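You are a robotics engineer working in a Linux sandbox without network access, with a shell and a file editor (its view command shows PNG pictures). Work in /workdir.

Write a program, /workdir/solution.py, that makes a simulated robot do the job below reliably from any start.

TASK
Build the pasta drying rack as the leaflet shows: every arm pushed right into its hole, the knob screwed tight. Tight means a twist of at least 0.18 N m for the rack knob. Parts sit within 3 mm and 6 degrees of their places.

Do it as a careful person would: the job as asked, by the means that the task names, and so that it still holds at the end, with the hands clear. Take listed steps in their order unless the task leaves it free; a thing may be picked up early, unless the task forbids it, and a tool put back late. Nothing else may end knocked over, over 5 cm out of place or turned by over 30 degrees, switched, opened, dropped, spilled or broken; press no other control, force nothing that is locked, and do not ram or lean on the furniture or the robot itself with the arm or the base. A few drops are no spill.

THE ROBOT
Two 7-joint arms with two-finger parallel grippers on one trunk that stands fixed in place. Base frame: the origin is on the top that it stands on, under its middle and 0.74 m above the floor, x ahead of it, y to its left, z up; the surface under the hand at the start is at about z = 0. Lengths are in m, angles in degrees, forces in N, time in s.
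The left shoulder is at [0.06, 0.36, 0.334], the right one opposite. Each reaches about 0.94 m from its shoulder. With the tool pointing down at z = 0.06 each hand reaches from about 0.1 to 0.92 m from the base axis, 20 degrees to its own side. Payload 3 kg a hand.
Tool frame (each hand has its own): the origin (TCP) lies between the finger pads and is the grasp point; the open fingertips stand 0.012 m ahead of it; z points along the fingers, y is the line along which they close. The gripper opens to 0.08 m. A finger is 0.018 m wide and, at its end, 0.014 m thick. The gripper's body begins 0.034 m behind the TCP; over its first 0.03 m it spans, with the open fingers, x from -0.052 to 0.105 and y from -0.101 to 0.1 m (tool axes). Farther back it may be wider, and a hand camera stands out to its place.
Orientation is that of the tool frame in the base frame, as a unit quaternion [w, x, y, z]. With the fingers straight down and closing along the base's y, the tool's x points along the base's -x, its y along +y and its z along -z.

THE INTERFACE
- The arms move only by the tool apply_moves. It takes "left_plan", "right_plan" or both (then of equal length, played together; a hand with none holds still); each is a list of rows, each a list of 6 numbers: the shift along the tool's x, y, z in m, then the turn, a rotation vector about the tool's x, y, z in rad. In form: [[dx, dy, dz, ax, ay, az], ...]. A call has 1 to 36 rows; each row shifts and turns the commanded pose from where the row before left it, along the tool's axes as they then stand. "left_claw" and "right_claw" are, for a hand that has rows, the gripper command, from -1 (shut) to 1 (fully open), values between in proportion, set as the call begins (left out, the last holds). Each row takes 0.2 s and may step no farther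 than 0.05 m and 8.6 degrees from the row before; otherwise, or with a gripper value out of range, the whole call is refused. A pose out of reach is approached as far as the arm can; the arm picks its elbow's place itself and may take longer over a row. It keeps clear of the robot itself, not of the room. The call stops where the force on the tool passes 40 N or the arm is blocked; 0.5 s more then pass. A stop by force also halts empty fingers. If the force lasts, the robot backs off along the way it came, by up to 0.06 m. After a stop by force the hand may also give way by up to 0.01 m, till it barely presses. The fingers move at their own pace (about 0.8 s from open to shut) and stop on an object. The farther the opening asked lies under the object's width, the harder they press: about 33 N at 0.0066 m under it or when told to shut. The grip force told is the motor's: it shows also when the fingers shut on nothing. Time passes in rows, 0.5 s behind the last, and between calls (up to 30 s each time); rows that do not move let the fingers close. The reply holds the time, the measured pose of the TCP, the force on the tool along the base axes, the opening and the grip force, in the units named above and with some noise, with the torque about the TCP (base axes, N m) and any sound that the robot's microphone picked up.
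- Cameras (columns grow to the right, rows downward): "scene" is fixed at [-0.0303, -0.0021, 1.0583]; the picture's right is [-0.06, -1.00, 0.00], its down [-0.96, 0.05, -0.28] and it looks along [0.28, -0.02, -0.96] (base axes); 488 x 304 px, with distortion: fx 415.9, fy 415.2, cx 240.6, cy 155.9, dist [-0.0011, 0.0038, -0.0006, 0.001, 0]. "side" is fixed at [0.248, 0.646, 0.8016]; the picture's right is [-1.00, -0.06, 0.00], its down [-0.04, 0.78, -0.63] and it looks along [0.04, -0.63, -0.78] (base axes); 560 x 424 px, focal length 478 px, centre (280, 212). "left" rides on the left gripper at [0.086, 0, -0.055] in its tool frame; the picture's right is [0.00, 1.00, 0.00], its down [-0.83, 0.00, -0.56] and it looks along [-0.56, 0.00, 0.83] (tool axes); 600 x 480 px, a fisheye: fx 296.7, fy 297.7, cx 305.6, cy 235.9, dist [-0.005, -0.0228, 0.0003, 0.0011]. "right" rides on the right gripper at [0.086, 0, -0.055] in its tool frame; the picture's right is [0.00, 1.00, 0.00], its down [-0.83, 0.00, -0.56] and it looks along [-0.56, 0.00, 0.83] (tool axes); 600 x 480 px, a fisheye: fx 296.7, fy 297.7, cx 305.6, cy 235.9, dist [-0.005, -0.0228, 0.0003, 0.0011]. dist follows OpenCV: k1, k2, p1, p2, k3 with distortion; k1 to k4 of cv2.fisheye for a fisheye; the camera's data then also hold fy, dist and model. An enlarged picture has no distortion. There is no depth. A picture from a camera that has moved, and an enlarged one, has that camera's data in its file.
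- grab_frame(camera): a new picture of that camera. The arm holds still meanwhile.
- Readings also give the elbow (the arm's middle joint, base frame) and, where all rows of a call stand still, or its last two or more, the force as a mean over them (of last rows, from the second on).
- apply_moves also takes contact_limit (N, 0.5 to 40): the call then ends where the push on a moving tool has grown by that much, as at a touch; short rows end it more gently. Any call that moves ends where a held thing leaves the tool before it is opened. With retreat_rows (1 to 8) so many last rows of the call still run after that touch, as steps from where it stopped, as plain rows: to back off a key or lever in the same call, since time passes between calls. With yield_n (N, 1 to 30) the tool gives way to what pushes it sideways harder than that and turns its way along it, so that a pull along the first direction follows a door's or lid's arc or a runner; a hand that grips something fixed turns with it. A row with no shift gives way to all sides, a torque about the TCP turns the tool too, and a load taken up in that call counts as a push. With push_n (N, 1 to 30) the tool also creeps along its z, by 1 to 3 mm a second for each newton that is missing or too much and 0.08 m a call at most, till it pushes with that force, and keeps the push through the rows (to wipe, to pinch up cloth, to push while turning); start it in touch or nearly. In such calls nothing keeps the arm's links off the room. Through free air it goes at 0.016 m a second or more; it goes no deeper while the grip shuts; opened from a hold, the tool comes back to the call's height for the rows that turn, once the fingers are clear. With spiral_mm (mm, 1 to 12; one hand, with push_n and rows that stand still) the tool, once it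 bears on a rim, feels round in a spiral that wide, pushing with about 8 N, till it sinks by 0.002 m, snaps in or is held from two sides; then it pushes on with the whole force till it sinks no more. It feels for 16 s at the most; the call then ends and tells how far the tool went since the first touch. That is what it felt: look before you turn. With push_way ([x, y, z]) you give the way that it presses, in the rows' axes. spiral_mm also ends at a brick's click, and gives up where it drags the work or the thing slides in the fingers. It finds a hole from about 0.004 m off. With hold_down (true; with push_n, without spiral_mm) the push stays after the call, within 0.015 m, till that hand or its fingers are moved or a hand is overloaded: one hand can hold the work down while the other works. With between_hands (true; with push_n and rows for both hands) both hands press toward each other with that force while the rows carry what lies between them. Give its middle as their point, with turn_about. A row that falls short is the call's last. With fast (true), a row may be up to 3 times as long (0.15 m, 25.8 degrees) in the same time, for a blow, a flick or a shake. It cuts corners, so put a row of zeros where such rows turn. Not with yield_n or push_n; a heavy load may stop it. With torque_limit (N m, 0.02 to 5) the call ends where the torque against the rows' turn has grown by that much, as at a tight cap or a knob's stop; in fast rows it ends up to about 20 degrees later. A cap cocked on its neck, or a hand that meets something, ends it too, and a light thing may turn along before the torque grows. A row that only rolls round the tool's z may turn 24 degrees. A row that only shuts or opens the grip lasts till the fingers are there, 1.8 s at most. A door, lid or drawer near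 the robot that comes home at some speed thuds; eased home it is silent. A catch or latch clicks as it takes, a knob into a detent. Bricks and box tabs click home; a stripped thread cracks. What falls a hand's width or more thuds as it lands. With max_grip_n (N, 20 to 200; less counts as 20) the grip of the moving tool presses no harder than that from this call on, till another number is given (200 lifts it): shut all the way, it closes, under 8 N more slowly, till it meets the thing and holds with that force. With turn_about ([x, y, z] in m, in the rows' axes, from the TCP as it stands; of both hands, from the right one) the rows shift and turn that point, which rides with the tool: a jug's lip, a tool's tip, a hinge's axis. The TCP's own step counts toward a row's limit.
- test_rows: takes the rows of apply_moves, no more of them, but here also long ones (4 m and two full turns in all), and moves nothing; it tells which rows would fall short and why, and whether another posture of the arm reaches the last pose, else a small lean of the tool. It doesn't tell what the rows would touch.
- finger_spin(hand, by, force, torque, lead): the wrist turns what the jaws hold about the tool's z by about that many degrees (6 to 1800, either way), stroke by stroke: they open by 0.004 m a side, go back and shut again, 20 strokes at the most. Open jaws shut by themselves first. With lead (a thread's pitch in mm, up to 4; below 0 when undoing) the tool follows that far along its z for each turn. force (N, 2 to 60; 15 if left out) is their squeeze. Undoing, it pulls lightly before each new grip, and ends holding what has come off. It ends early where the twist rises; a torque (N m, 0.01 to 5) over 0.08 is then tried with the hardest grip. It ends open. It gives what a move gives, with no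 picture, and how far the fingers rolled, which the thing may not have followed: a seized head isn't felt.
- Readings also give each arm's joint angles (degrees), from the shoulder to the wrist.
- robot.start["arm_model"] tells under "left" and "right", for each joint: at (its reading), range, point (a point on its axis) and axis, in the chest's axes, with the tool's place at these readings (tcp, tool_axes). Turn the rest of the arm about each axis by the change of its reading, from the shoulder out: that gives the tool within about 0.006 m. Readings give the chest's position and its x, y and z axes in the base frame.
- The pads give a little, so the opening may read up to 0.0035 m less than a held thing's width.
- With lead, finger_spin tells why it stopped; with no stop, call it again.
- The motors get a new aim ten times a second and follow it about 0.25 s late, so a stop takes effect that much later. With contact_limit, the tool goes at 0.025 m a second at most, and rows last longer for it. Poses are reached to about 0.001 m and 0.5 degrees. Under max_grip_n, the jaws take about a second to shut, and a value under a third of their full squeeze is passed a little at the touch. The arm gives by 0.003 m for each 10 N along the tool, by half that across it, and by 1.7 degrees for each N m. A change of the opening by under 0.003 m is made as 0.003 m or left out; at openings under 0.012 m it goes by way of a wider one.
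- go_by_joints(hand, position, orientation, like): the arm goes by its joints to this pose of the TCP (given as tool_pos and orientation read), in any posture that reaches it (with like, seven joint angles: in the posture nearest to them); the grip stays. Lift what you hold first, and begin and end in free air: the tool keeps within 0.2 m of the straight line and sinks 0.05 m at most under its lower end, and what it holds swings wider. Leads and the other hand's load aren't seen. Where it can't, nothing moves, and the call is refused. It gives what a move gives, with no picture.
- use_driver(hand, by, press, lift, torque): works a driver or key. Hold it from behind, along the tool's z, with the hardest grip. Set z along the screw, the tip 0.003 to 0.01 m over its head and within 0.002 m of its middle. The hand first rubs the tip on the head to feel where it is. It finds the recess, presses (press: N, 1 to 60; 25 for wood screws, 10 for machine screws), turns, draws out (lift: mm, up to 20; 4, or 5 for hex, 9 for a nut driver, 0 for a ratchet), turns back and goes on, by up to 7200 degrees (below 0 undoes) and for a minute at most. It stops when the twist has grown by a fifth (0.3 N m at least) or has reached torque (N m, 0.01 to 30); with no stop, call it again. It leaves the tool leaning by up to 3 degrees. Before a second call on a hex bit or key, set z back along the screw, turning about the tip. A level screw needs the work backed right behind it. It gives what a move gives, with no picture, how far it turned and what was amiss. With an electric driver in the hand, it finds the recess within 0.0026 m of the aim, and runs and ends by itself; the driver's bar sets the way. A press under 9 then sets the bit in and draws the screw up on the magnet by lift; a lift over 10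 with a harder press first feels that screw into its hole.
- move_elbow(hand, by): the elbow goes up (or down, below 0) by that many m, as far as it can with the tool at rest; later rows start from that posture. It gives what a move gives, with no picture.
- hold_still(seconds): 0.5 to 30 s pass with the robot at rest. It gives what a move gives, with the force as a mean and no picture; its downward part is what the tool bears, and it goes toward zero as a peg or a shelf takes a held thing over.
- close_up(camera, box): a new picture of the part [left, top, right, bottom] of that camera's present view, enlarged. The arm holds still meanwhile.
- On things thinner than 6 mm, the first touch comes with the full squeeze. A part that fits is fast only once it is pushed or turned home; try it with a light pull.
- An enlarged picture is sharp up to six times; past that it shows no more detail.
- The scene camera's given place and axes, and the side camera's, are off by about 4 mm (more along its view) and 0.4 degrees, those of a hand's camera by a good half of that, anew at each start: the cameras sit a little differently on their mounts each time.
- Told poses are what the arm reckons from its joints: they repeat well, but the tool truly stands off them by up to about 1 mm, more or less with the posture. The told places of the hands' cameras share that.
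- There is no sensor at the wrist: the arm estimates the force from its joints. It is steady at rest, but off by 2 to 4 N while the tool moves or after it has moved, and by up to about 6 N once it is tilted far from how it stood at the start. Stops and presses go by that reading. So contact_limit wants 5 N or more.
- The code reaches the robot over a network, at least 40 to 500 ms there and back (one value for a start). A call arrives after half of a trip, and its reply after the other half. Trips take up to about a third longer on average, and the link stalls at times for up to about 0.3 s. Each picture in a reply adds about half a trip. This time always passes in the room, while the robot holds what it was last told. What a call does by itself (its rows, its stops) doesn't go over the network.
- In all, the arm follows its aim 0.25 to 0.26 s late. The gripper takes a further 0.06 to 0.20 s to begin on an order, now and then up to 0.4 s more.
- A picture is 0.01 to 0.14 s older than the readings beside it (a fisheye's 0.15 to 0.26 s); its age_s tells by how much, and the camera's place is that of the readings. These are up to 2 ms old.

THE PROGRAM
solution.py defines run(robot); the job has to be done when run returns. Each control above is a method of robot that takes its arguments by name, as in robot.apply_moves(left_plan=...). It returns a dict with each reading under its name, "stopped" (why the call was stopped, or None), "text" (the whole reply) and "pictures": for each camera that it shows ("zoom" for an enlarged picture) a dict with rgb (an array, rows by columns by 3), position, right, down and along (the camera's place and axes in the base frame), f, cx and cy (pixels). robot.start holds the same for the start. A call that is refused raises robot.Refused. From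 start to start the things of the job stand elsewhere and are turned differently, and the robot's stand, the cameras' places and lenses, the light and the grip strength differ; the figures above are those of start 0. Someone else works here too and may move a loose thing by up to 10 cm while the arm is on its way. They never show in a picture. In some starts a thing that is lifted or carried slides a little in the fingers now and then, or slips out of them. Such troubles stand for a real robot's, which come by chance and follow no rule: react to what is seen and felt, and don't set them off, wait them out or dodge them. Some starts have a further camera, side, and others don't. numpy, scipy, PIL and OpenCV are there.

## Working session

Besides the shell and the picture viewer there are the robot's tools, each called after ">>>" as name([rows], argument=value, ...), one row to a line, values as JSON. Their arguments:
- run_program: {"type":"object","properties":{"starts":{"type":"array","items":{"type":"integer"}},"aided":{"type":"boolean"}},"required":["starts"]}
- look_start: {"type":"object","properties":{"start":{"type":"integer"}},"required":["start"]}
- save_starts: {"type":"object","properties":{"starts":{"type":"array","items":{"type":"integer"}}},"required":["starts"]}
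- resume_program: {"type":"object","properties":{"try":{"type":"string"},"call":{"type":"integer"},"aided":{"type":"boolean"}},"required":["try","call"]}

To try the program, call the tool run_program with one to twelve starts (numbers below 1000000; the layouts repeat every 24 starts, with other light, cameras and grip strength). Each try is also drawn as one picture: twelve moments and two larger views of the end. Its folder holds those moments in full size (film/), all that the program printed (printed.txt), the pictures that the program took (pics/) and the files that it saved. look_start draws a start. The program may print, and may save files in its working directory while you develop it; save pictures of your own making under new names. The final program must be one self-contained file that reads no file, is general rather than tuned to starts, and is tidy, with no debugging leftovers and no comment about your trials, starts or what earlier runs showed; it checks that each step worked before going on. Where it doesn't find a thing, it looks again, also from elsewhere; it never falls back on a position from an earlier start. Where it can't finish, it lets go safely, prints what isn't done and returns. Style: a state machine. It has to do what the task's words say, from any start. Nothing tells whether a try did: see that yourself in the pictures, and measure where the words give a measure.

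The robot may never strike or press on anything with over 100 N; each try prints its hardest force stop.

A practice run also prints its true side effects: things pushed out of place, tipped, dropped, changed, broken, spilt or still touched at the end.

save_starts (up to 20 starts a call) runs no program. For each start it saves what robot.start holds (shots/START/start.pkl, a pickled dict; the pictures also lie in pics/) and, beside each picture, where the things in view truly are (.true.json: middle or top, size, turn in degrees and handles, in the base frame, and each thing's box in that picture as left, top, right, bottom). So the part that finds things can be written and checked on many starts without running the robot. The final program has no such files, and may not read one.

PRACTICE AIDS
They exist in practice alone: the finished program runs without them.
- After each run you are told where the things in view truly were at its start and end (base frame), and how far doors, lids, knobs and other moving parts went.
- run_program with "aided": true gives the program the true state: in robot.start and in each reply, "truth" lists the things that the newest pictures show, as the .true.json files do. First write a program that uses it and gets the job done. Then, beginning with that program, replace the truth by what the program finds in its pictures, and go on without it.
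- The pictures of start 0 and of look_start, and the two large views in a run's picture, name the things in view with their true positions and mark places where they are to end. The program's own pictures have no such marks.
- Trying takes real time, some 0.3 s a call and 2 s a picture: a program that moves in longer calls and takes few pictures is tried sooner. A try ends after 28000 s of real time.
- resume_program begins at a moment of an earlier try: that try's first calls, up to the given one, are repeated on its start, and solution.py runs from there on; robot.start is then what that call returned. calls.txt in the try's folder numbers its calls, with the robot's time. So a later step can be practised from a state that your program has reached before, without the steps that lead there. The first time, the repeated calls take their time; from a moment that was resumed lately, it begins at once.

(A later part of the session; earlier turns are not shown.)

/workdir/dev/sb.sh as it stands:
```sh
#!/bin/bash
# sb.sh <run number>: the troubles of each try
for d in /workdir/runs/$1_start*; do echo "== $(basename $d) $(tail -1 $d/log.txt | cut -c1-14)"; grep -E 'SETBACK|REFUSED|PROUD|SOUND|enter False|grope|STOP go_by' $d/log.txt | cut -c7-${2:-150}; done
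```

>>> run_program(starts=[37,38,39,40,41,42,43,44,45,46,47,51])

```text
start 37: the program ran to its end; ended at 1396 s after 828 calls; force stops 0; side effects: none; picture: runs/041_start37/film.png
truly, at the start (base frame, m): pasta rack stand middle [0.22, -0.141, 0.141], turned -69.0 degrees; green rack hub middle [0.248, 0.05, 0.021], turned -90.0 degrees; rack arm middle [0.39, 0.24, 0.024], turned 0.0 degrees; rack arm middle [0.389, -0.331, 0.024], turned 0.0 degrees; rack arm middle [0.39, 0.2, 0.024], turned 0.0 degrees; rack arm middle [0.389, -0.371, 0.024], turned 0.0 degrees; rack spacer middle [0.223, -0.354, 0.019], turned 57.0 degrees; white rack hub middle [0.248, 0.23, 0.021], turned -60.0 degrees; rack arm middle [0.39, 0.16, 0.024], turned 0.0 degrees; rack arm middle [0.388, -0.411, 0.024], turned 0.0 degrees; rack arm middle [0.39, 0.12, 0.024], turned 0.0 degrees; rack arm middle [0.388, -0.451, 0.024], turned 0.0 degrees; rack spacer middle [0.225, -0.288, 0.017], turned -102.0 degrees; red rack hub middle [0.196, 0.134, 0.019], turned -64.0 degrees; rack arm middle [0.39, 0.08, 0.024], turned 0.0 degrees; rack arm middle [0.388, -0.491, 0.024], turned 0.0 degrees
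truly, at the end (base frame, m): pasta rack stand middle [0.319, -0.107, 0.141], turned -69.0 degrees; green rack hub middle [0.318, -0.108, 0.163], turned -159.0 degrees; rack arm middle [0.265, -0.176, 0.208], turned 52.0 degrees; rack arm middle [0.332, -0.022, 0.256], turned 81.0 degrees; rack arm middle [0.387, -0.162, 0.208], turned 141.0 degrees; rack arm middle [0.306, -0.193, 0.256], turned 82.0 degrees; rack spacer middle [0.318, -0.107, 0.235], turned -69.0 degrees; white rack hub middle [0.319, -0.107, 0.211], turned -129.0 degrees; rack arm middle [0.373, -0.04, 0.208], turned 51.0 degrees; rack arm middle [0.251, -0.053, 0.208], turned -38.0 degrees; rack arm middle [0.399, -0.076, 0.16], turned -159.0 degrees; rack arm middle [0.404, -0.12, 0.256], turned 171.0 degrees; rack spacer middle [0.319, -0.108, 0.187], turned 124.0 degrees; red rack hub middle [0.318, -0.107, 0.259], turned -99.0 degrees; rack arm middle [0.35, -0.189, 0.16], turned 111.0 degrees; rack arm middle [0.287, -0.027, 0.16], turned -68.0 degrees
The rack is built.

start 38: the program ran to its end; ended at 568 s after 323 calls; force stops 0; side effects: none; picture: runs/041_start38/film.png
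truly, at the start (base frame, m): pasta rack stand middle [0.246, -0.269, 0.141], turned -80.0 degrees; green rack hub middle [0.124, -0.077, 0.013], turned -40.0 degrees; rack arm middle [0.39, 0.14, 0.024], turned 0.0 degrees; rack arm middle [0.399, -0.427, 0.024], turned -2.0 degrees; rack arm middle [0.39, 0.1, 0.024], turned 0.0 degrees; rack arm middle [0.398, -0.467, 0.024], turned -2.0 degrees; rack spacer middle [0.276, -0.515, 0.019], turned 179.0 degrees; white rack hub middle [0.248, 0.13, 0.021], turned -60.0 degrees; rack arm middle [0.39, 0.06, 0.024], turned 0.0 degrees; rack arm middle [0.396, -0.507, 0.024], turned -2.0 degrees; rack arm middle [0.39, 0.02, 0.024], turned 0.0 degrees; rack arm middle [0.395, -0.547, 0.024], turned -2.0 degrees; rack spacer middle [0.228, -0.516, 0.019], turned 26.0 degrees; red rack hub middle [0.113, 0.105, 0.013], turned -137.0 degrees; rack arm middle [0.39, -0.02, 0.024], turned 0.0 degrees; rack arm middle [0.393, -0.587, 0.024], turned -2.0 degrees
truly, at the end (base frame, m): pasta rack stand middle [0.344, -0.297, 0.141], turned -81.0 degrees; green rack hub middle [0.344, -0.297, 0.163], turned 9.0 degrees; rack arm middle [0.39, 0.14, 0.024], turned 0.0 degrees; rack arm middle [0.331, -0.211, 0.16], turned 99.0 degrees; rack arm middle [0.39, 0.1, 0.024], turned 0.0 degrees; rack arm middle [0.358, -0.383, 0.16], turned 99.0 degrees; rack spacer middle [0.276, -0.515, 0.019], turned 178.0 degrees; white rack hub middle [0.248, 0.13, 0.021], turned -60.0 degrees; rack arm middle [0.39, 0.06, 0.024], turned 0.0 degrees; rack arm middle [0.43, -0.284, 0.16], turned 8.0 degrees; rack arm middle [0.39, 0.02, 0.024], turned 0.0 degrees; rack arm middle [0.395, -0.548, 0.024], turned -2.0 degrees; rack spacer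 middle [0.228, -0.517, 0.019], turned 26.0 degrees; red rack hub middle [0.113, 0.105, 0.013], turned -137.0 degrees; rack arm middle [0.39, -0.02, 0.024], turned 0.0 degrees; rack arm middle [0.393, -0.588, 0.024], turned -2.0 degrees
Not done: 2 x spacer not fitted; 1 x white hub not fitted; 1 x red hub not fitted; 1 x knob not fitted; 9 x arm not fitted; the knob is not tight (the next arm can't be reached).

start 39: the program ran to its end; ended at 1421 s after 814 calls; force stops 0; side effects: none; picture: runs/041_start39/film.png
truly, at the start (base frame, m): pasta rack stand middle [0.253, -0.129, 0.141], turned 162.0 degrees; green rack hub middle [0.155, 0.036, 0.013], turned 7.0 degrees; rack arm middle [0.39, 0.24, 0.024], turned 0.0 degrees; rack arm middle [0.381, -0.339, 0.024], turned -4.0 degrees; rack arm middle [0.39, 0.2, 0.024], turned 0.0 degrees; rack arm middle [0.378, -0.379, 0.024], turned -4.0 degrees; rack spacer middle [0.264, -0.371, 0.019], turned 12.0 degrees; white rack hub middle [0.087, 0.184, 0.013], turned 114.0 degrees; rack arm middle [0.39, 0.16, 0.024], turned 0.0 degrees; rack arm middle [0.376, -0.419, 0.024], turned -4.0 degrees; rack arm middle [0.39, 0.12, 0.024], turned 0.0 degrees; rack arm middle [0.373, -0.458, 0.024], turned -4.0 degrees; rack spacer middle [0.247, -0.313, 0.019], turned 127.0 degrees; red rack hub middle [0.251, 0.078, 0.021], turned -5.0 degrees; rack arm middle [0.39, 0.08, 0.024], turned 0.0 degrees; rack arm middle [0.37, -0.498, 0.024], turned -4.0 degrees
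truly, at the end (base frame, m): pasta rack stand middle [0.272, -0.112, 0.141], turned 161.0 degrees; green rack hub middle [0.272, -0.112, 0.163], turned -109.0 degrees; rack arm middle [0.329, -0.178, 0.256], turned 131.0 degrees; rack arm middle [0.19, -0.084, 0.16], turned -19.0 degrees; rack arm middle [0.187, -0.129, 0.208], turned -169.0 degrees; rack arm middle [0.358, -0.094, 0.208], turned -168.0 degrees; rack spacer middle [0.272, -0.112, 0.235], turned 24.0 degrees; white rack hub middle [0.272, -0.112, 0.211], turned -169.0 degrees; rack arm middle [0.256, -0.026, 0.208], turned 101.0 degrees; rack arm middle [0.29, -0.197, 0.208], turned 102.0 degrees; rack arm middle [0.244, -0.195, 0.16], turned -109.0 degrees; rack arm middle [0.337, -0.055, 0.256], turned -139.0 degrees; rack spacer middle [0.272, -0.112, 0.187], turned 107.0 degrees; red rack hub middle [0.272, -0.112, 0.259], turned -139.0 degrees; rack arm middle [0.302, -0.031, 0.16], turned 70.0 degrees; rack arm middle [0.215, -0.047, 0.256], turned 132.0 degrees
The rack is built.

start 40: the program ran to its end; ended at 1531 s after 735 calls; force stops 1, the hardest at 40 N; side effects: none; picture: runs/041_start40/film.png
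truly, at the start (base frame, m): pasta rack stand middle [0.293, -0.105, 0.141], turned 180.0 degrees; green rack hub middle [0.183, 0.04, 0.017], turned 14.0 degrees; rack arm middle [0.39, 0.24, 0.024], turned 0.0 degrees; rack arm middle [0.373, -0.318, 0.024], turned 4.0 degrees; rack arm middle [0.39, 0.2, 0.024], turned 0.0 degrees; rack arm middle [0.376, -0.358, 0.024], turned 4.0 degrees; rack spacer middle [0.243, -0.416, 0.019], turned 67.0 degrees; white rack hub middle [0.248, 0.23, 0.021], turned -60.0 degrees; rack arm middle [0.39, 0.16, 0.024], turned 0.0 degrees; rack arm middle [0.378, -0.398, 0.024], turned 4.0 degrees; rack arm middle [0.39, 0.12, 0.024], turned 0.0 degrees; rack arm middle [0.381, -0.438, 0.024], turned 4.0 degrees; rack spacer middle [0.444, -0.265, 0.015], turned -144.0 degrees; red rack hub middle [0.077, 0.165, 0.013], turned 75.0 degrees; rack arm middle [0.39, 0.08, 0.024], turned 0.0 degrees; rack arm middle [0.384, -0.477, 0.024], turned 4.0 degrees
truly, at the end (base frame, m): pasta rack stand middle [0.385, -0.142, 0.141], turned 180.0 degrees; green rack hub middle [0.384, -0.142, 0.163], turned -90.0 degrees; rack arm middle [0.46, -0.186, 0.256], turned 150.0 degrees; rack arm middle [0.297, -0.142, 0.159], turned -180.0 degrees; rack arm middle [0.31, -0.186, 0.208], turned -150.0 degrees; rack arm middle [0.428, -0.067, 0.256], turned 60.0 degrees; rack spacer middle [0.385, -0.143, 0.187], turned 127.0 degrees; white rack hub middle [0.385, -0.142, 0.211], turned -60.0 degrees; rack arm middle [0.471, -0.141, 0.16], turned 0.0 degrees; rack arm middle [0.309, -0.099, 0.256], turned 150.0 degrees; rack arm middle [0.461, -0.099, 0.208], turned 30.0 degrees; rack arm middle [0.341, -0.067, 0.208], turned 120.0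 degrees; rack spacer middle [0.385, -0.142, 0.235], turned -128.0 degrees; red rack hub middle [0.385, -0.142, 0.259], turned 60.0 degrees; rack arm middle [0.384, -0.055, 0.16], turned 90.0 degrees; rack arm middle [0.429, -0.217, 0.208], turned 121.0 degrees
The rack is built.

start 41: the program ran to its end; ended at 1211 s after 678 calls; force stops 0; side effects: none; picture: runs/041_start41/film.png
truly, at the start (base frame, m): pasta rack stand middle [0.282, 0.076, 0.141], turned -169.0 degrees; green rack hub middle [0.248, 0.25, 0.021], turned -90.0 degrees; rack arm middle [0.39, 0.44, 0.024], turned 0.0 degrees; rack arm middle [0.39, -0.125, 0.024], turned 0.0 degrees; rack arm middle [0.39, 0.4, 0.024], turned 0.0 degrees; rack arm middle [0.39, -0.165, 0.024], turned 0.0 degrees; rack spacer middle [0.228, -0.139, 0.019], turned 33.0 degrees; white rack hub middle [0.248, 0.43, 0.021], turned -60.0 degrees; rack arm middle [0.39, 0.36, 0.024], turned 0.0 degrees; rack arm middle [0.39, -0.205, 0.024], turned 0.0 degrees; rack arm middle [0.39, 0.32, 0.024], turned 0.0 degrees; rack arm middle [0.39, -0.245, 0.024], turned 0.0 degrees; rack spacer middle [0.241, -0.065, 0.011], turned -142.0 degrees; red rack hub middle [0.105, 0.201, 0.013], turned 137.0 degrees; rack arm middle [0.39, 0.28, 0.024], turned 0.0 degrees; rack arm middle [0.39, -0.285, 0.024], turned 0.0 degrees
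truly, at the end (base frame, m): pasta rack stand middle [0.304, 0.071, 0.141], turned -169.0 degrees; green rack hub middle [0.304, 0.071, 0.163], turned -169.0 degrees; rack arm middle [0.386, 0.042, 0.256], turned 161.0 degrees; rack arm middle [0.218, 0.054, 0.16], turned 11.0 degrees; rack arm middle [0.332, 0.153, 0.256], turned -109.0 degrees; rack arm middle [0.389, 0.087, 0.16], turned -169.0 degrees; rack spacer middle [0.304, 0.07, 0.235], turned 73.0 degrees; white rack hub middle [0.304, 0.07, 0.211], turned -139.0 degrees; rack arm middle [0.37, 0.127, 0.208], turned -139.0 degrees; rack arm middle [0.239, 0.013, 0.208], turned -139.0 degrees; rack arm middle [0.361, 0.005, 0.208], turned -49.0 degrees; rack arm middle [0.247, 0.136, 0.208], turned -49.0 degrees; rack spacer middle [0.305, 0.07, 0.187], turned -132.0 degrees; red rack hub middle [0.304, 0.071, 0.259], turned -109.0 degrees; rack arm middle [0.32, -0.015, 0.16], turned -79.0 degrees; rack arm middle [0.222, 0.1, 0.256], turned -19.0 degrees
The rack is built.

start 42: the program ran to its end; ended at 1157 s after 674 calls; force stops 0; side effects: none; picture: runs/041_start42/film.png
truly, at the start (base frame, m): pasta rack stand middle [0.219, 0.002, 0.141], turned 86.0 degrees; green rack hub middle [0.205, 0.148, 0.019], turned 176.0 degrees; rack arm middle [0.39, 0.39, 0.024], turned 0.0 degrees; rack arm middle [0.384, -0.174, 0.024], turned -5.0 degrees; rack arm middle [0.39, 0.35, 0.024], turned 0.0 degrees; rack arm middle [0.381, -0.214, 0.024], turned -5.0 degrees; rack spacer middle [0.241, -0.262, 0.019], turned -64.0 degrees; white rack hub middle [0.12, 0.173, 0.013], turned 150.0 degrees; rack arm middle [0.39, 0.31, 0.024], turned 0.0 degrees; rack arm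 middle [0.378, -0.254, 0.024], turned -5.0 degrees; rack arm middle [0.39, 0.27, 0.024], turned 0.0 degrees; rack arm middle [0.374, -0.294, 0.024], turned -5.0 degrees; rack spacer middle [0.429, -0.132, 0.016], turned -85.0 degrees; red rack hub middle [0.248, 0.29, 0.021], turned -30.0 degrees; rack arm middle [0.39, 0.23, 0.024], turned 0.0 degrees; rack arm middle [0.371, -0.334, 0.024], turned -5.0 degrees
truly, at the end (base frame, m): pasta rack stand middle [0.219, 0.003, 0.141], turned 85.0 degrees; green rack hub middle [0.219, 0.002, 0.163], turned 175.0 degrees; rack arm middle [0.29, -0.047, 0.256], turned 145.0 degrees; rack arm middle [0.227, 0.089, 0.16], turned -96.0 degrees; rack arm middle [0.169, -0.069, 0.256], turned 55.0 degrees; rack arm middle [0.212, -0.084, 0.16], turned 86.0 degrees; rack spacer middle [0.218, 0.003, 0.235], turned -66.0 degrees; white rack hub middle [0.219, 0.002, 0.211], turned 25.0 degrees; rack arm middle [0.182, 0.081, 0.208], turned -65.0 degrees; rack arm middle [0.141, -0.035, 0.208], turned 25.0 degrees; rack arm middle [0.255, -0.077, 0.208], turned 114.0 degrees; rack arm middle [0.298, 0.038, 0.208], turned 24.0 degrees; rack spacer middle [0.219, 0.003, 0.187], turned -80.0 degrees; red rack hub middle [0.218, 0.003, 0.259], turned -35.0 degrees; rack arm middle [0.132, 0.009, 0.16], turned -4.0 degrees; rack arm middle [0.269, 0.074, 0.256], turned -125.0 degrees
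The rack is built.

start 43: the program ran to its end; ended at 1378 s after 660 calls; force stops 0; side effects: none; picture: runs/041_start43/film.png
truly, at the start (base frame, m): pasta rack stand middle [0.29, -0.016, 0.141], turned -179.0 degrees; green rack hub middle [0.146, 0.134, 0.013], turned 118.0 degrees; rack arm middle [0.39, 0.34, 0.024], turned 0.0 degrees; rack arm middle [0.396, -0.234, 0.024], turned 2.0 degrees; rack arm middle [0.39, 0.3, 0.024], turned 0.0 degrees; rack arm middle [0.397, -0.273, 0.024], turned 2.0 degrees; rack spacer middle [0.251, -0.23, 0.019], turned -111.0 degrees; white rack hub middle [0.248, 0.33, 0.021], turned -60.0 degrees; rack arm middle [0.39, 0.26, 0.024], turned 0.0 degrees; rack arm middle [0.398, -0.313, 0.024], turned 2.0 degrees; rack arm middle [0.39, 0.22, 0.024], turned 0.0 degrees; rack arm middle [0.4, -0.353, 0.024], turned 2.0 degrees; rack spacer middle [0.361, -0.192, 0.016], turned 17.0 degrees; red rack hub middle [0.248, 0.24, 0.021], turned -30.0 degrees; rack arm middle [0.39, 0.18, 0.024], turned 0.0 degrees; rack arm middle [0.401, -0.393, 0.024], turned 2.0 degrees
truly, at the end (base frame, m): pasta rack stand middle [0.29, -0.017, 0.141], turned -180.0 degrees; green rack hub middle [0.289, -0.016, 0.163], turned 91.0 degrees; rack arm middle [0.365, -0.06, 0.256], turned 150.0 degrees; rack arm middle [0.202, -0.018, 0.16], turned 1.0 degrees; rack arm middle [0.333, -0.091, 0.208], turned 121.0 degrees; rack arm middle [0.214, -0.06, 0.208], turned -150.0 degrees; rack spacer middle [0.289, -0.017, 0.235], turned -94.0 degrees; white rack hub middle [0.289, -0.016, 0.211], turned -60.0 degrees; rack arm middle [0.245, 0.058, 0.208], turned -59.0 degrees; rack arm middle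 [0.364, 0.028, 0.208], turned -149.0 degrees; rack arm middle [0.376, -0.016, 0.16], turned -179.0 degrees; rack arm middle [0.247, -0.093, 0.256], turned 61.0 degrees; rack spacer middle [0.29, -0.017, 0.187], turned 32.0 degrees; red rack hub middle [0.29, -0.017, 0.259], turned -30.0 degrees; rack arm middle [0.29, -0.103, 0.16], turned -89.0 degrees; rack arm middle [0.214, 0.026, 0.256], turned -30.0 degrees
The rack is built.

start 44: the program ran to its end; ended at 1218 s after 705 calls; force stops 0; side effects: none; picture: runs/041_start44/film.png
truly, at the start (base frame, m): pasta rack stand middle [0.312, -0.118, 0.141], turned -86.0 degrees; green rack hub middle [0.133, 0.035, 0.013], turned -153.0 degrees; rack arm middle [0.39, 0.24, 0.024], turned 0.0 degrees; rack arm middle [0.39, -0.325, 0.024], turned 0.0 degrees; rack arm middle [0.39, 0.2, 0.024], turned 0.0 degrees; rack arm middle [0.39, -0.365, 0.024], turned 0.0 degrees; rack spacer middle [0.244, -0.265, 0.011], turned 102.0 degrees; white rack hub middle [0.246, 0.056, 0.021], turned 46.0 degrees; rack arm middle [0.39, 0.16, 0.024], turned 0.0 degrees; rack arm middle [0.39, -0.405, 0.024], turned 0.0 degrees; rack arm middle [0.39, 0.12, 0.024], turned 0.0 degrees; rack arm middle [0.39, -0.445, 0.024], turned 0.0 degrees; rack spacer middle [0.258, -0.371, 0.019], turned 91.0 degrees; red rack hub middle [0.094, 0.181, 0.013], turned 134.0 degrees; rack arm middle [0.39, 0.08, 0.024], turned 0.0 degrees; rack arm middle [0.39, -0.485, 0.024], turned 0.0 degrees
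truly, at the end (base frame, m): pasta rack stand middle [0.313, -0.119, 0.141], turned -86.0 degrees; green rack hub middle [0.313, -0.12, 0.163], turned -176.0 degrees; rack arm middle [0.391, -0.159, 0.256], turned -27.0 degrees; rack arm middle [0.319, -0.206, 0.159], turned 95.0 degrees; rack arm middle [0.241, -0.167, 0.208], turned 34.0 degrees; rack arm middle [0.361, -0.191, 0.208], turned -56.0 degrees; rack spacer middle [0.313, -0.119, 0.187], turned 105.0 degrees; white rack hub middle [0.313, -0.119, 0.211], turned -57.0 degrees; rack arm middle [0.386, -0.072, 0.208], turned 33.0 degrees; rack arm middle [0.265, -0.046, 0.208], turned 123.0 degrees; rack arm middle [0.306, -0.033, 0.16], turned 94.0 degrees; rack arm middle [0.275, -0.198, 0.256], turned 64.0 degrees; rack spacer middle [0.313, -0.12, 0.235], turned -42.0 degrees; red rack hub middle [0.313, -0.12, 0.259], turned 154.0 degrees; rack arm middle [0.226, -0.127, 0.16], turned 5.0 degrees; rack arm middle [0.235, -0.081, 0.256], turned -26.0 degrees
The rack is built.

start 45: the program ran to its end; ended at 1193 s after 642 calls; force stops 0; side effects: none; picture: runs/041_start45/film.png
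truly, at the start (base frame, m): pasta rack stand middle [0.312, -0.127, 0.141], turned -85.0 degrees; green rack hub middle [0.131, 0.033, 0.013], turned 36.0 degrees; rack arm middle [0.39, 0.24, 0.024], turned 0.0 degrees; rack arm middle [0.39, -0.325, 0.024], turned 0.0 degrees; rack arm middle [0.39, 0.2, 0.024], turned 0.0 degrees; rack arm middle [0.39, -0.365, 0.024], turned 0.0 degrees; rack spacer middle [0.279, -0.262, 0.011], turned 162.0 degrees; white rack hub middle [0.248, 0.23, 0.021], turned -60.0 degrees; rack arm middle [0.39, 0.16, 0.024], turned 0.0 degrees; rack arm middle [0.39, -0.405, 0.024], turned 0.0 degrees; rack arm middle [0.39, 0.12, 0.024], turned 0.0 degrees; rack arm middle [0.39, -0.445, 0.024], turned 0.0 degrees; rack spacer middle [0.449, -0.261, 0.011], turned 139.0 degrees; red rack hub middle [0.153, 0.18, 0.013], turned 8.0 degrees; rack arm middle [0.39, 0.08, 0.024], turned 0.0 degrees; rack arm middle [0.39, -0.485, 0.024], turned 0.0 degrees
truly, at the end (base frame, m): pasta rack stand middle [0.311, -0.127, 0.141], turned -86.0 degrees; green rack hub middle [0.311, -0.127, 0.163], turned 4.0 degrees; rack arm middle [0.383, -0.078, 0.208], turned -146.0 degrees; rack arm middle [0.318, -0.214, 0.16], turned 94.0 degrees; rack arm middle [0.263, -0.055, 0.208], turned 124.0 degrees; rack arm middle [0.239, -0.175, 0.208], turned 34.0 degrees; rack spacer middle [0.312, -0.127, 0.235], turned 167.0 degrees; white rack hub middle [0.312, -0.127, 0.211], turned -56.0 degrees; rack arm middle [0.36, -0.199, 0.208], turned 124.0 degrees; rack arm middle [0.273, -0.206, 0.256], turned 64.0 degrees; rack arm middle [0.305, -0.041, 0.16], turned 94.0 degrees; rack arm middle [0.39, -0.164, 0.256], turned 155.0 degrees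; rack spacer middle [0.312, -0.127, 0.187], turned 171.0 degrees; red rack hub middle [0.311, -0.127, 0.259], turned -26.0 degrees; rack arm middle [0.225, -0.133, 0.16], turned 4.0 degrees; rack arm middle [0.232, -0.091, 0.256], turned -25.0 degrees
The rack is built.

start 46: the program ran to its end; ended at 1344 s after 663 calls; force stops 0; side effects: none; picture: runs/041_start46/film.png
truly, at the start (base frame, m): pasta rack stand middle [0.223, -0.053, 0.141], turned 151.0 degrees; green rack hub middle [0.229, 0.147, 0.021], turned -15.0 degrees; rack arm middle [0.39, 0.34, 0.024], turned 0.0 degrees; rack arm middle [0.394, -0.233, 0.024], turned 3.0 degrees; rack arm middle [0.39, 0.3, 0.024], turned 0.0 degrees; rack arm middle [0.396, -0.273, 0.024], turned 3.0 degrees; rack spacer middle [0.389, -0.161, 0.011], turned -52.0 degrees; white rack hub middle [0.246, 0.351, 0.021], turned 40.0 degrees; rack arm middle [0.39, 0.26, 0.024], turned 0.0 degrees; rack arm middle [0.399, -0.312, 0.024], turned 3.0 degrees; rack arm middle [0.39, 0.22, 0.024], turned 0.0 degrees; rack arm middle [0.401, -0.352, 0.024], turned 3.0 degrees; rack spacer middle [0.231, -0.293, 0.019], turned 80.0 degrees; red rack hub middle [0.047, 0.142, 0.013], turned -127.0 degrees; rack arm middle [0.39, 0.18, 0.024], turned 0.0 degrees; rack arm middle [0.403, -0.392, 0.024], turned 3.0 degrees
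truly, at the end (base frame, m): pasta rack stand middle [0.257, -0.041, 0.141], turned 150.0 degrees; green rack hub middle [0.257, -0.04, 0.163], turned -30.0 degrees; rack arm middle [0.3, -0.116, 0.256], turned 120.0 degrees; rack arm middle [0.182, 0.004, 0.16], turned -30.0 degrees; rack arm middle [0.213, 0.034, 0.256], turned -60.0 degrees; rack arm middle [0.214, -0.116, 0.16], turned 60.0 degrees; rack spacer middle [0.257, -0.04, 0.235], turned -90.0 degrees; white rack hub middle [0.257, -0.04, 0.211], turned 90.0 degrees; rack arm middle [0.17, -0.041, 0.208], turned -180.0 degrees; rack arm middle [0.344, -0.039, 0.208], turned -179.0 degrees; rack arm middle [0.257, 0.047, 0.208], turned -90.0 degrees; rack arm middle [0.257, -0.127, 0.208], turned 90.0 degrees; rack spacer middle [0.257, -0.04, 0.187], turned 50.0 degrees; red rack hub middle [0.257, -0.041, 0.259], turned -60.0 degrees; rack arm middle [0.3, 0.036, 0.16], turned 61.0 degrees; rack arm middle [0.181, -0.085, 0.256], turned 30.0 degrees
The rack is built.

start 47: the program ran to its end; ended at 394 s after 201 calls; force stops 0; side effects: none; picture: runs/041_start47/film.png
truly, at the start (base frame, m): pasta rack stand middle [0.235, -0.163, 0.141], turned 172.0 degrees; green rack hub middle [0.208, 0.003, 0.02], turned -12.0 degrees; rack arm middle [0.39, 0.24, 0.024], turned 0.0 degrees; rack arm middle [0.391, -0.328, 0.024], turned -1.0 degrees; rack arm middle [0.39, 0.2, 0.024], turned 0.0 degrees; rack arm middle [0.391, -0.368, 0.024], turned -1.0 degrees; rack spacer middle [0.277, -0.302, 0.019], turned 96.0 degrees; white rack hub middle [0.172, 0.203, 0.013], turned 157.0 degrees; rack arm middle [0.39, 0.16, 0.024], turned 0.0 degrees; rack arm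 middle [0.391, -0.408, 0.024], turned -1.0 degrees; rack arm middle [0.39, 0.12, 0.024], turned 0.0 degrees; rack arm middle [0.39, -0.448, 0.024], turned -1.0 degrees; rack spacer middle [0.249, -0.401, 0.019], turned 30.0 degrees; red rack hub middle [0.12, 0.096, 0.013], turned -143.0 degrees; rack arm middle [0.39, 0.08, 0.024], turned 0.0 degrees; rack arm middle [0.39, -0.488, 0.024], turned -1.0 degrees
truly, at the end (base frame, m): pasta rack stand middle [0.235, -0.163, 0.141], turned 172.0 degrees; green rack hub middle [0.235, -0.163, 0.164], turned -8.0 degrees; rack arm middle [0.39, 0.24, 0.024], turned 0.0 degrees; rack arm middle [0.391, -0.328, 0.024], turned 0.0 degrees; rack arm middle [0.39, 0.2, 0.024], turned 0.0 degrees; rack arm middle [0.244, -0.077, 0.159], turned 85.0 degrees; rack spacer middle [0.277, -0.302, 0.019], turned 96.0 degrees; white rack hub middle [0.172, 0.203, 0.013], turned 157.0 degrees; rack arm middle [0.39, 0.16, 0.024], turned 0.0 degrees; rack arm middle [0.391, -0.408, 0.024], turned -1.0 degrees; rack arm middle [0.39, 0.12, 0.024], turned 0.0 degrees; rack arm middle [0.321, -0.174, 0.158], turned 172.0 degrees; rack spacer middle [0.417, -0.636, 0.011], turned 90.0 degrees; red rack hub middle [0.12, 0.096, 0.013], turned -143.0 degrees; rack arm middle [0.39, 0.08, 0.024], turned 0.0 degrees; rack arm middle [0.39, -0.488, 0.024], turned -1.0 degrees
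Not done: 2 x spacer not fitted; 1 x white hub not fitted; 1 x red hub not fitted; 1 x knob not fitted; 10 x arm not fitted; the knob is not tight (the next arm can't be reached).

start 51: the program ran to its end; ended at 217 s after 128 calls; force stops 0; side effects: none; picture: runs/041_start51/film.png
truly, at the start (base frame, m): pasta rack stand middle [0.349, 0.072, 0.141], turned 91.0 degrees; green rack hub middle [0.251, 0.297, 0.021], turned 8.0 degrees; rack arm middle [0.39, 0.44, 0.024], turned 0.0 degrees; rack arm middle [0.39, -0.125, 0.024], turned 0.0 degrees; rack arm middle [0.39, 0.4, 0.024], turned 0.0 degrees; rack arm middle [0.39, -0.165, 0.024], turned 0.0 degrees; rack spacer middle [0.429, -0.076, 0.015], turned 62.0 degrees; white rack hub middle [0.192, 0.404, 0.019], turned -143.0 degrees; rack arm middle [0.39, 0.36, 0.024], turned 0.0 degrees; rack arm middle [0.39, -0.205, 0.024], turned 0.0 degrees; rack arm middle [0.39, 0.32, 0.024], turned 0.0 degrees; rack arm middle [0.39, -0.245, 0.024], turned 0.0 degrees; rack spacer middle [0.243, -0.163, 0.019], turned 146.0 degrees; red rack hub middle [0.055, 0.214, 0.013], turned 158.0 degrees; rack arm middle [0.39, 0.28, 0.024], turned 0.0 degrees; rack arm middle [0.39, -0.285, 0.024], turned 0.0 degrees
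truly, at the end (base frame, m): pasta rack stand middle [0.349, 0.072, 0.141], turned 91.0 degrees; green rack hub middle [0.251, 0.297, 0.021], turned 8.0 degrees; rack arm middle [0.39, 0.44, 0.024], turned 0.0 degrees; rack arm middle [0.39, -0.125, 0.024], turned 0.0 degrees; rack arm middle [0.39, 0.4, 0.024], turned 0.0 degrees; rack arm middle [0.39, -0.165, 0.024], turned 0.0 degrees; rack spacer middle [0.429, -0.076, 0.015], turned 62.0 degrees; white rack hub middle [0.192, 0.404, 0.019], turned -143.0 degrees; rack arm middle [0.39, 0.36, 0.024], turned 0.0 degrees; rack arm middle [0.39, -0.205, 0.024], turned 0.0 degrees; rack arm middle [0.39, 0.32, 0.024], turned 0.0 degrees; rack arm middle [0.39, -0.245, 0.024], turned 0.0 degrees; rack spacer middle [0.243, -0.163, 0.019], turned 146.0 degrees; red rack hub middle [0.055, 0.214, 0.013], turned 158.0 degrees; rack arm middle [0.39, 0.28, 0.024], turned 0.0 degrees; rack arm middle [0.39, -0.285, 0.024], turned 0.0 degrees
Not done: 1 x green hub not fitted; 2 x spacer not fitted; 1 x white hub not fitted; 1 x red hub not fitted; 1 x knob not fitted; 12 x arm not fitted; the knob is not tight (the hand met something at the white hub).
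```

```bash
cd /workdir; dev/sb.sh 041 170
```

```text
== 041_start37  2963 1396.0 c
 145.6 c89 SETBACK pick the spacer is not where it was
 165.1 c99 SETBACK pick the hand met something at the spacer
 546.4 c344 SETBACK pick the white hub slipped out
 787.0 c516   grope True [320.7, -106.8, 285.1] [0.6, 0.3, 1.5]
 856.1 c565   enter False F [-1.2, -6.9, 3.0]
 864.1 c571   enter False F [-0.8, -6.7, 2.7]
 872.1 c577   enter False F [-2.9, -6.6, 2.2]
 873.6 c578 SETBACK insert the arm doesn't find its hole
 885.9 c588   enter False F [-1.1, -7.2, 2.2]
 893.9 c594   enter False F [-1.8, -7.0, 2.6]
 901.7 c600   enter False F [-2.1, -6.9, 2.8]
 903.3 c601 SETBACK insert the arm doesn't find its hole
1084.8 c717 REFUSED go_by_joints it found no way there; nothing moved
1086.4 c718 REFUSED go_by_joints it found no way there; nothing moved
== 041_start38   994  568.1 c
 205.9 c107 SETBACK pick the green hub slipped out
 244.1 c128 SETBACK thread the stand is not where it was
 365.6 c204   grope True [344.5, -297.6, 287.7] [-0.2, 3.8, -1.1]
 371.9 c207   grope True [344.0, -297.1, 269.3] [-0.2, 4.6, 0.9]
 413.8 c227 REFUSED go_by_joints it found no way there; nothing moved
 529.3 c305 SETBACK choose the next arm can't be reached
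 535.5 c309 SETBACK choose the next arm can't be reached
 541.5 c312 SETBACK choose the next arm can't be reached
 549.7 c315 SETBACK choose the next arm can't be reached
 555.8 c318 SETBACK choose the next arm can't be reached
== 041_start39  2968 1421.0 c
 249.8 c141 REFUSED go_by_joints it found no way there; nothing moved
 397.1 c241 REFUSED go_by_joints it found no way there; nothing moved
 750.1 c479   grope True [271.5, -113.7, 285.5] [1.2, -3.7, -0.7]
 842.6 c538   enter False F [-3.9, -4.3, 1.8]
 851.1 c544   enter False F [-4.1, -5.2, 2.0]
 859.6 c550   enter False F [-3.5, -3.0, 1.9]
 861.3 c551 SETBACK insert the arm doesn't find its hole
 876.0 c562   enter False F [-2.9, -4.3, 0.8]
 883.4 c567   enter False F [-3.9, -4.2, 2.2]
 892.0 c573   enter False F [-5.3, -4.0, 2.6]
 893.7 c574 SETBACK insert the arm doesn't find its hole
 947.8 c605   enter False F [-4.4, -5.3, 3.5]
 956.4 c611   enter False F [-2.3, -4.9, 1.9]
 964.0 c616   enter False F [-2.1, -5.0, 0.6]
 965.6 c617 SETBACK insert the arm doesn't find its hole
 981.5 c629   enter False F [-3.5, -3.7, 0.6]
 990.0 c635   enter False F [-4.7, -5.0, 1.5]
 998.5 c641   enter False F [-3.4, -5.9, 2.9]
1000.2 c642 SETBACK insert the arm doesn't find its hole
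== 041_start40  2954 1530.7 c
 172.9 c82 REFUSED go_by_joints it found no way there; nothing moved
 174.4 c83 REFUSED go_by_joints it found no way there; nothing moved
 175.9 c84 REFUSED go_by_joints it found no way there; nothing moved
 223.8 c103 REFUSED go_by_joints it found no way there; nothing moved
 223.8 c103 REFUSED go_by_joints it found no way there; nothing moved
1026.8 c536 REFUSED go_by_joints it found no way there; nothing moved
1032.7 c537 REFUSED go_by_joints it found no way there; nothing moved
1196.8 c632 SETBACK choose the next arm can't be reached
== 041_start41  2588 1211.2 c
 527.8 c319   grope True [304.9, 69.6, 286.4] [-0.6, 1.3, -1.4]
 781.9 c490   grope True [304.2, 71.5, 285.2] [-3.1, 0.2, -1.2]
== 041_start42  2566 1156.8 c
 657.1 c440   grope True [217.8, 2.2, 287.0] [-0.2, 0.2, -3.0]
 795.6 c530   enter False F [-5.4, -4.2, 2.7]
 803.8 c536   enter False F [-4.6, -5.1, 2.0]
== 041_start43  2744 1377.9 c
 216.5 c106   grope True [290.3, -15.0, 288.9] [0.0, 1.7, 0.0]
 705.7 c377 REFUSED go_by_joints it found no way there; nothing moved
 710.9 c378 REFUSED go_by_joints it found no way there; nothing moved
1343.9 c639   arm (4, 1) True PROUD
== 041_start44  2625 1218.2 c
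 413.6 c248   enter False F [0.3, 9.2, 2.4]
 481.4 c294 SETBACK pick the white hub slipped out
 700.6 c444   enter False F [-9.2, -3.2, 2.7]
 707.9 c449   enter False F [-8.7, -3.8, 2.5]
 715.2 c454   enter False F [-9.1, -4.3, -1.4]
 716.8 c455 SETBACK insert the arm doesn't find its hole
 730.6 c466   enter False F [-8.4, -4.6, 4.3]
== 041_start45  2647 1193.3 c
 431.3 c257   grope True [313.0, -126.2, 287.4] [-0.6, 0.7, -1.1]
 812.5 c501   enter False F [6.8, -1.9, 0.2]
== 041_start46  2718 1343.9 c
 331.1 c168   enter False F [-6.0, 3.4, 0.2]
 829.7 c455   grope True [255.6, -40.3, 266.7] [0.6, -4.6, -0.6]
== 041_start47   690  393.6 c
 321.8 c165 REFUSED go_by_joints it found no way there; nothing moved
 353.8 c186 SETBACK choose the next arm can't be reached
 363.2 c190 SETBACK choose the next arm can't be reached
 370.9 c193 SETBACK choose the next arm can't be reached
 379.3 c196 SETBACK choose the next arm can't be reached
 388.0 c199 SETBACK choose the next arm can't be reached
== 041_start51   444  217.4 c
 133.6 c78 SETBACK pick the hand met something at the white hub
 161.8 c93 SETBACK pick the hand met something at the white hub
 179.1 c103 SETBACK pick the hand met something at the white hub
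 194.8 c113 SETBACK pick the hand met something at the white hub
 212.5 c125 SETBACK pick the hand met something at the white hub
```

```bash
cd /workdir; grep -n -i -E 'STOP' runs/041_start40/log.txt | grep -v -E 'contact|touch|finger_spin' | cut -c1-200 | head; grep -E 'force' runs/041_start40/moves.txt | grep -v -E 'contact_limit|grown' | cut -c1-420 | head -5; echo; grep -v '  at ' runs/041_start51/log.txt | sed -n '12,70p' | cut -c7-200
```

```text
60:  483  264.7 c123 STOP apply_moves stopped in row 7 (right hand): the force on the tool changed by as much as was asked
71:  533  294.3 c137 STOP apply_moves stopped in row 7 (right hand): the force on the tool changed by as much as was asked
146:  903  519.8 c258 STOP apply_moves stopped in row 7 (right hand): the force on the tool passed its limit at 40 N (the readings are from after the
152:  942  539.2 c268 STOP apply_moves stopped in row 7 (right hand): the force on the tool changed by as much as was asked
166: 1017  579.1 c288 STOP apply_moves stopped in row 6 (right hand): the force on the tool changed by as much as was asked
408: 2504 1296.0 c684 STOP apply_moves stopped in row 3 (right hand): the force on the tool changed by as much as was asked
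410: 2626 1297.5 c685 SPIN {'hand': 'right', 'by': 720, 'force': 20, 'torque': 0.27, 'lead': 1.25} ['stops so far: 1, the hardest at 40 N', 'fingers rolled: 720.0', 'strokes: 5'] ['stopped', 'text', '
415: 2802 1348.9 c692 SPIN {'hand': 'right', 'by': 1800, 'force': 20, 'torque': 0.27, 'lead': 1.25} ['stops so far: 1, the hardest at 40 N', 'fingers rolled: 1010.0', 'strokes: 7'] ['stopped', 'text',
418: 2887 1419.2 c696 SPIN {'hand': 'right', 'by': 1800, 'force': 20, 'torque': 0.27, 'lead': 1.25} ['stops so far: 1, the hardest at 40 N', 'fingers rolled: 454.0', 'strokes: 5', 'stopped: the twist 
421: 2909 1471.7 c699 SPIN {'hand': 'right', 'by': 1800, 'force': 20, 'torque': 0.27, 'lead': 1.25} ['stops so far: 1, the hardest at 40 N', 'fingers rolled: 1.0', 'strokes: 2', 'stopped: the twist at
123 267.1 apply r 7 [446.9, -588.7, 23.7] [-0.15, 0.493, 0.852, 0.087] F [-1.5, -1.6, 0.5] M [0.15, -0.08, -0.06] w 0.0287 q [-37.8, 27.2, 4.7, 132.3, 10.7, 39.0, 17.4] stopped in row 7 (right hand): the force on the tool changed by as much as was asked; the commanded pose now lies on the row's line, as far along as the tool got
137 296.6 apply r 7 [416.3, -636.3, 23.9] [-0.174, -0.003, 0.985, -0.001] F [0.5, -4.9, 2.4] M [0.47, -0.03, -0.1] w 0.0328 q [-29.2, 27.1, -5.7, 132.9, -14.4, 37.5, -22.2] stopped in row 7 (right hand): the force on the tool changed by as much as was asked; the commanded pose now lies on the row's line, as far along as the tool got
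258 522.2 apply r 7 [405.4, -356.1, 22.8] [-0.174, -0.031, 0.984, -0.007] F [-1.0, -1.8, 1.0] M [0.11, 0.02, -0.03] w 0.0277 q [-33.3, 21.8, 29.2, 149.4, -24.2, 34.2, 15.0] stopped in row 7 (right hand): the force on the tool passed its limit at 40 N (the readings are from after the stop); the commanded pose is now the measured one
268 541.5 apply r 7 [575.1, -573.0, 14.7] [-0.123, 0.696, 0.696, 0.124] F [-1.7, -2.7, 0.0] M [0.43, -0.11, -0.18] w 0.0109 q [-37.4, 38.1, 11.4, 115.7, 17.8, 37.6, 47.2] stopped in row 7 (right hand): the force on the tool changed by as much as was asked; the commanded pose now lies on the row's line, as far along as the tool got
288 581.3 apply r 6 [549.2, 212.6, 14.6] [0.044, 0.951, -0.256, 0.168] F [-2.1, -1.6, -1.2] M [0.38, -0.23, 0.15] w 0.0109 q [55.5, 62.1, -3.9, 70.0, -22.4, 47.9, -80.9] stopped in row 6 (right hand): the force on the tool changed by as much as was asked; the commanded pose now lies on the row's line, as far along as the tool got

  38.9 c36   fit square_bearing q0.77 s1.00 p[350.5, 70.8, -0.8] d[-0.0, -0.0, -0.0] [-0.0, 0.0, 1.3] yaw3.8 
  38.9 c36   fit square_bearing q0.83 s1.00 p[351.5, 71.6, -0.7] d[0.0, -0.0, 0.0] [-0.0, -0.0, -0.5] yaw2.0 
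  38.9 c36   fit square_bearing q0.77 s1.00 p[347.1, 77.1, 0.0] d[0.0, 0.0, 0.0] [-0.0, 0.0, -1.3] yaw1.2 
  38.9 c36   fit square_bearing q0.75 s1.00 p[344.7, 74.0, -0.4] d[-0.0, 0.0, 0.0] [-0.0, 0.0, -4.0] yaw-1.5 
  38.9 c36   fit square_bearing q0.75 s1.00 p[346.3, 69.9, -0.4] d[0.0, -0.0, -0.0] [0.0, -0.0, 0.9] yaw3.4 
  38.9 c38   fit stand q0.76 s1.00 p[348.8, 72.7, -0.4] d[-3.1, 0.8, -0.4] [-0.0, -0.1, 0.0] yaw1.2 
  38.9 c38 CALIBRATE -> CHOOSE {'left': ([0.1, -0.8, -1.6], [-0.01, 0.04, 0.02]), 'right': ([-0.8, 0.8, 0.3], [-0.07, -0.33, -0.19])} yaw 1.2
  38.9 c38 CHOOSE -> SEARCH 
 112.7 c70 SEARCH -> CHOOSE spa(0.431,-0.074,14,q1.13) arm(0.391,-0.205,22,q1.36) arm(0.392,-0.125,21,q1.29) arm(0.391,-0.245,22,q1.28) gre(0.251,0.299,23,q1.34) whi(0.192,0.405,21,q1.10) arm(0.
 112.7 c70 CHOOSE -> MOVE_STAND 
 112.7 c70 MOVE_STAND -> CHOOSE 
 112.7 c70 CHOOSE -> PICK white hub [192.5, 405.5, 20.7] right SET_DOWN None score -1.15 q[53.0, 67.0, 28.0, 60.0, 16.0, 62.0, 72.0]
 130.1 c75   fit pick q0.91 s1.00 p[192.3, 405.0, 19.0] d[-0.5, -0.5, -1.6] [0.4, -1.5, 0.0] yaw0.0 
 132.9 c77   feel left 17.0 F [0.7, -2.1, 0.3] off [0.1, -0.3, -17.0]
 133.6 c78   feel left 17.1 F [0.6, -2.3, 0.4] off [0.1, -0.3, -17.1]
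 133.6 c78 SETBACK pick the hand met something at the white hub
 135.0 c79 RECOVER -> CHOOSE 
 135.0 c79 CHOOSE -> SEARCH 
 149.4 c86 SEARCH -> CHOOSE spa(0.431,-0.074,14,q1.13) arm(0.391,-0.205,22,q1.36) arm(0.392,-0.125,21,q1.29) arm(0.391,-0.245,22,q1.28) arm(0.390,0.282,24,q1.35) arm(0.390,0.403,23,q1.33) arm(0.
 149.4 c86 CHOOSE -> PICK white hub [193.4, 403.8, 18.5] left SET_DOWN None score -1.48 q[-5.0, 1.0, -31.0, 166.0, 14.0, 56.0, -7.0]
 158.1 c90   fit pick q0.94 s1.00 p[192.6, 403.8, 19.1] d[-0.7, -0.0, 0.8] [-0.0, -1.7, -0.0] yaw-0.0 
 161.1 c92   feel left 12.7 F [1.5, -0.2, -1.6] off [-0.6, 0.1, -12.7]
 161.8 c93   feel left 12.8 F [1.5, -0.3, -1.6] off [-0.5, 0.1, -12.8]
 161.8 c93 SETBACK pick the hand met something at the white hub
 163.2 c94 RECOVER -> CHOOSE 
 163.2 c94 CHOOSE -> SEARCH 
 166.6 c97 SEARCH -> CHOOSE spa(0.431,-0.074,14,q1.13) arm(0.391,-0.205,22,q1.36) arm(0.392,-0.125,21,q1.29) arm(0.391,-0.245,22,q1.28) arm(0.390,0.282,24,q1.35) arm(0.390,0.403,23,q1.33) arm(0.
 166.6 c97 CHOOSE -> PICK white hub [192.9, 404.7, 17.2] left SET_DOWN None score -0.44 q[-17.0, 5.0, -7.0, 162.0, 5.0, 59.0, 1.0]
 175.3 c100   fit pick q0.93 s1.00 p[192.4, 403.8, 19.1] d[-0.3, -0.8, 2.0] [-2.4, -8.1, 0.0] yaw-0.3 
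 178.3 c102   feel left 8.2 F [1.9, 0.6, -1.7] off [-0.7, 0.5, -8.2]
 179.1 c103   feel left 8.4 F [2.0, 0.7, -1.5] off [-0.6, 0.4, -8.4]
 179.1 c103 SETBACK pick the hand met something at the white hub
 180.4 c104 RECOVER -> CHOOSE 
 180.4 c104 CHOOSE -> SEARCH 
 183.9 c107 SEARCH -> CHOOSE spa(0.431,-0.074,14,q1.13) arm(0.391,-0.205,22,q1.36) arm(0.392,-0.125,21,q1.29) arm(0.391,-0.245,22,q1.28) arm(0.390,0.282,24,q1.35) arm(0.390,0.403,23,q1.33) arm(0
 183.9 c107 CHOOSE -> PICK white hub [192.2, 404.3, 17.0] left SET_DOWN None score -1.06 q[-14.0, 5.0, -11.0, 162.0, 6.0, 59.0, -0.0]
 190.8 c110   fit pick q0.94 s1.00 p[192.5, 403.6, 19.3] d[0.4, -0.7, 2.3] [-1.4, -8.0, 0.0] yaw-0.2 
 194.0 c112   feel left 8.7 F [1.5, 0.4, -1.7] off [0.2, 0.1, -8.7]
 194.8 c113   feel left 8.9 F [1.5, 0.4, -1.8] off [0.2, 0.2, -8.9]
 194.8 c113 SETBACK pick the hand met something at the white hub
 196.2 c114 RECOVER -> CHOOSE 
 196.2 c114 CHOOSE -> SEARCH 
 200.7 c118 SEARCH -> CHOOSE spa(0.431,-0.074,14,q1.13) arm(0.391,-0.205,22,q1.36) arm(0.392,-0.125,21,q1.29) arm(0.391,-0.245,22,q1.28) arm(0.390,0.282,24,q1.35) arm(0.390,0.403,23,q1.33) arm(0
 200.7 c118 CHOOSE -> PICK white hub [192.2, 404.0, 15.7] left SET_DOWN None score -1.46 q[-12.0, 5.0, 12.0, 163.0, -15.0, 58.0, 1.0]
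 208.9 c122   fit pick q0.92 s1.00 p[192.3, 403.6, 19.1] d[0.3, -0.3, 3.3] [-1.7, -8.0, -0.0] yaw-0.1 
 211.8 c124   feel left 16.1 F [2.1, -0.5, -0.1] off [0.4, -0.2, -16.1]
 212.5 c125   feel left 16.1 F [2.0, -0.4, 0.1] off [0.4, -0.3, -16.1]
 212.5 c125 SETBACK pick the hand met something at the white hub
 212.5 c125 RECOVER -> FINISH 
 217.4 c128 FINISH -> END 
```

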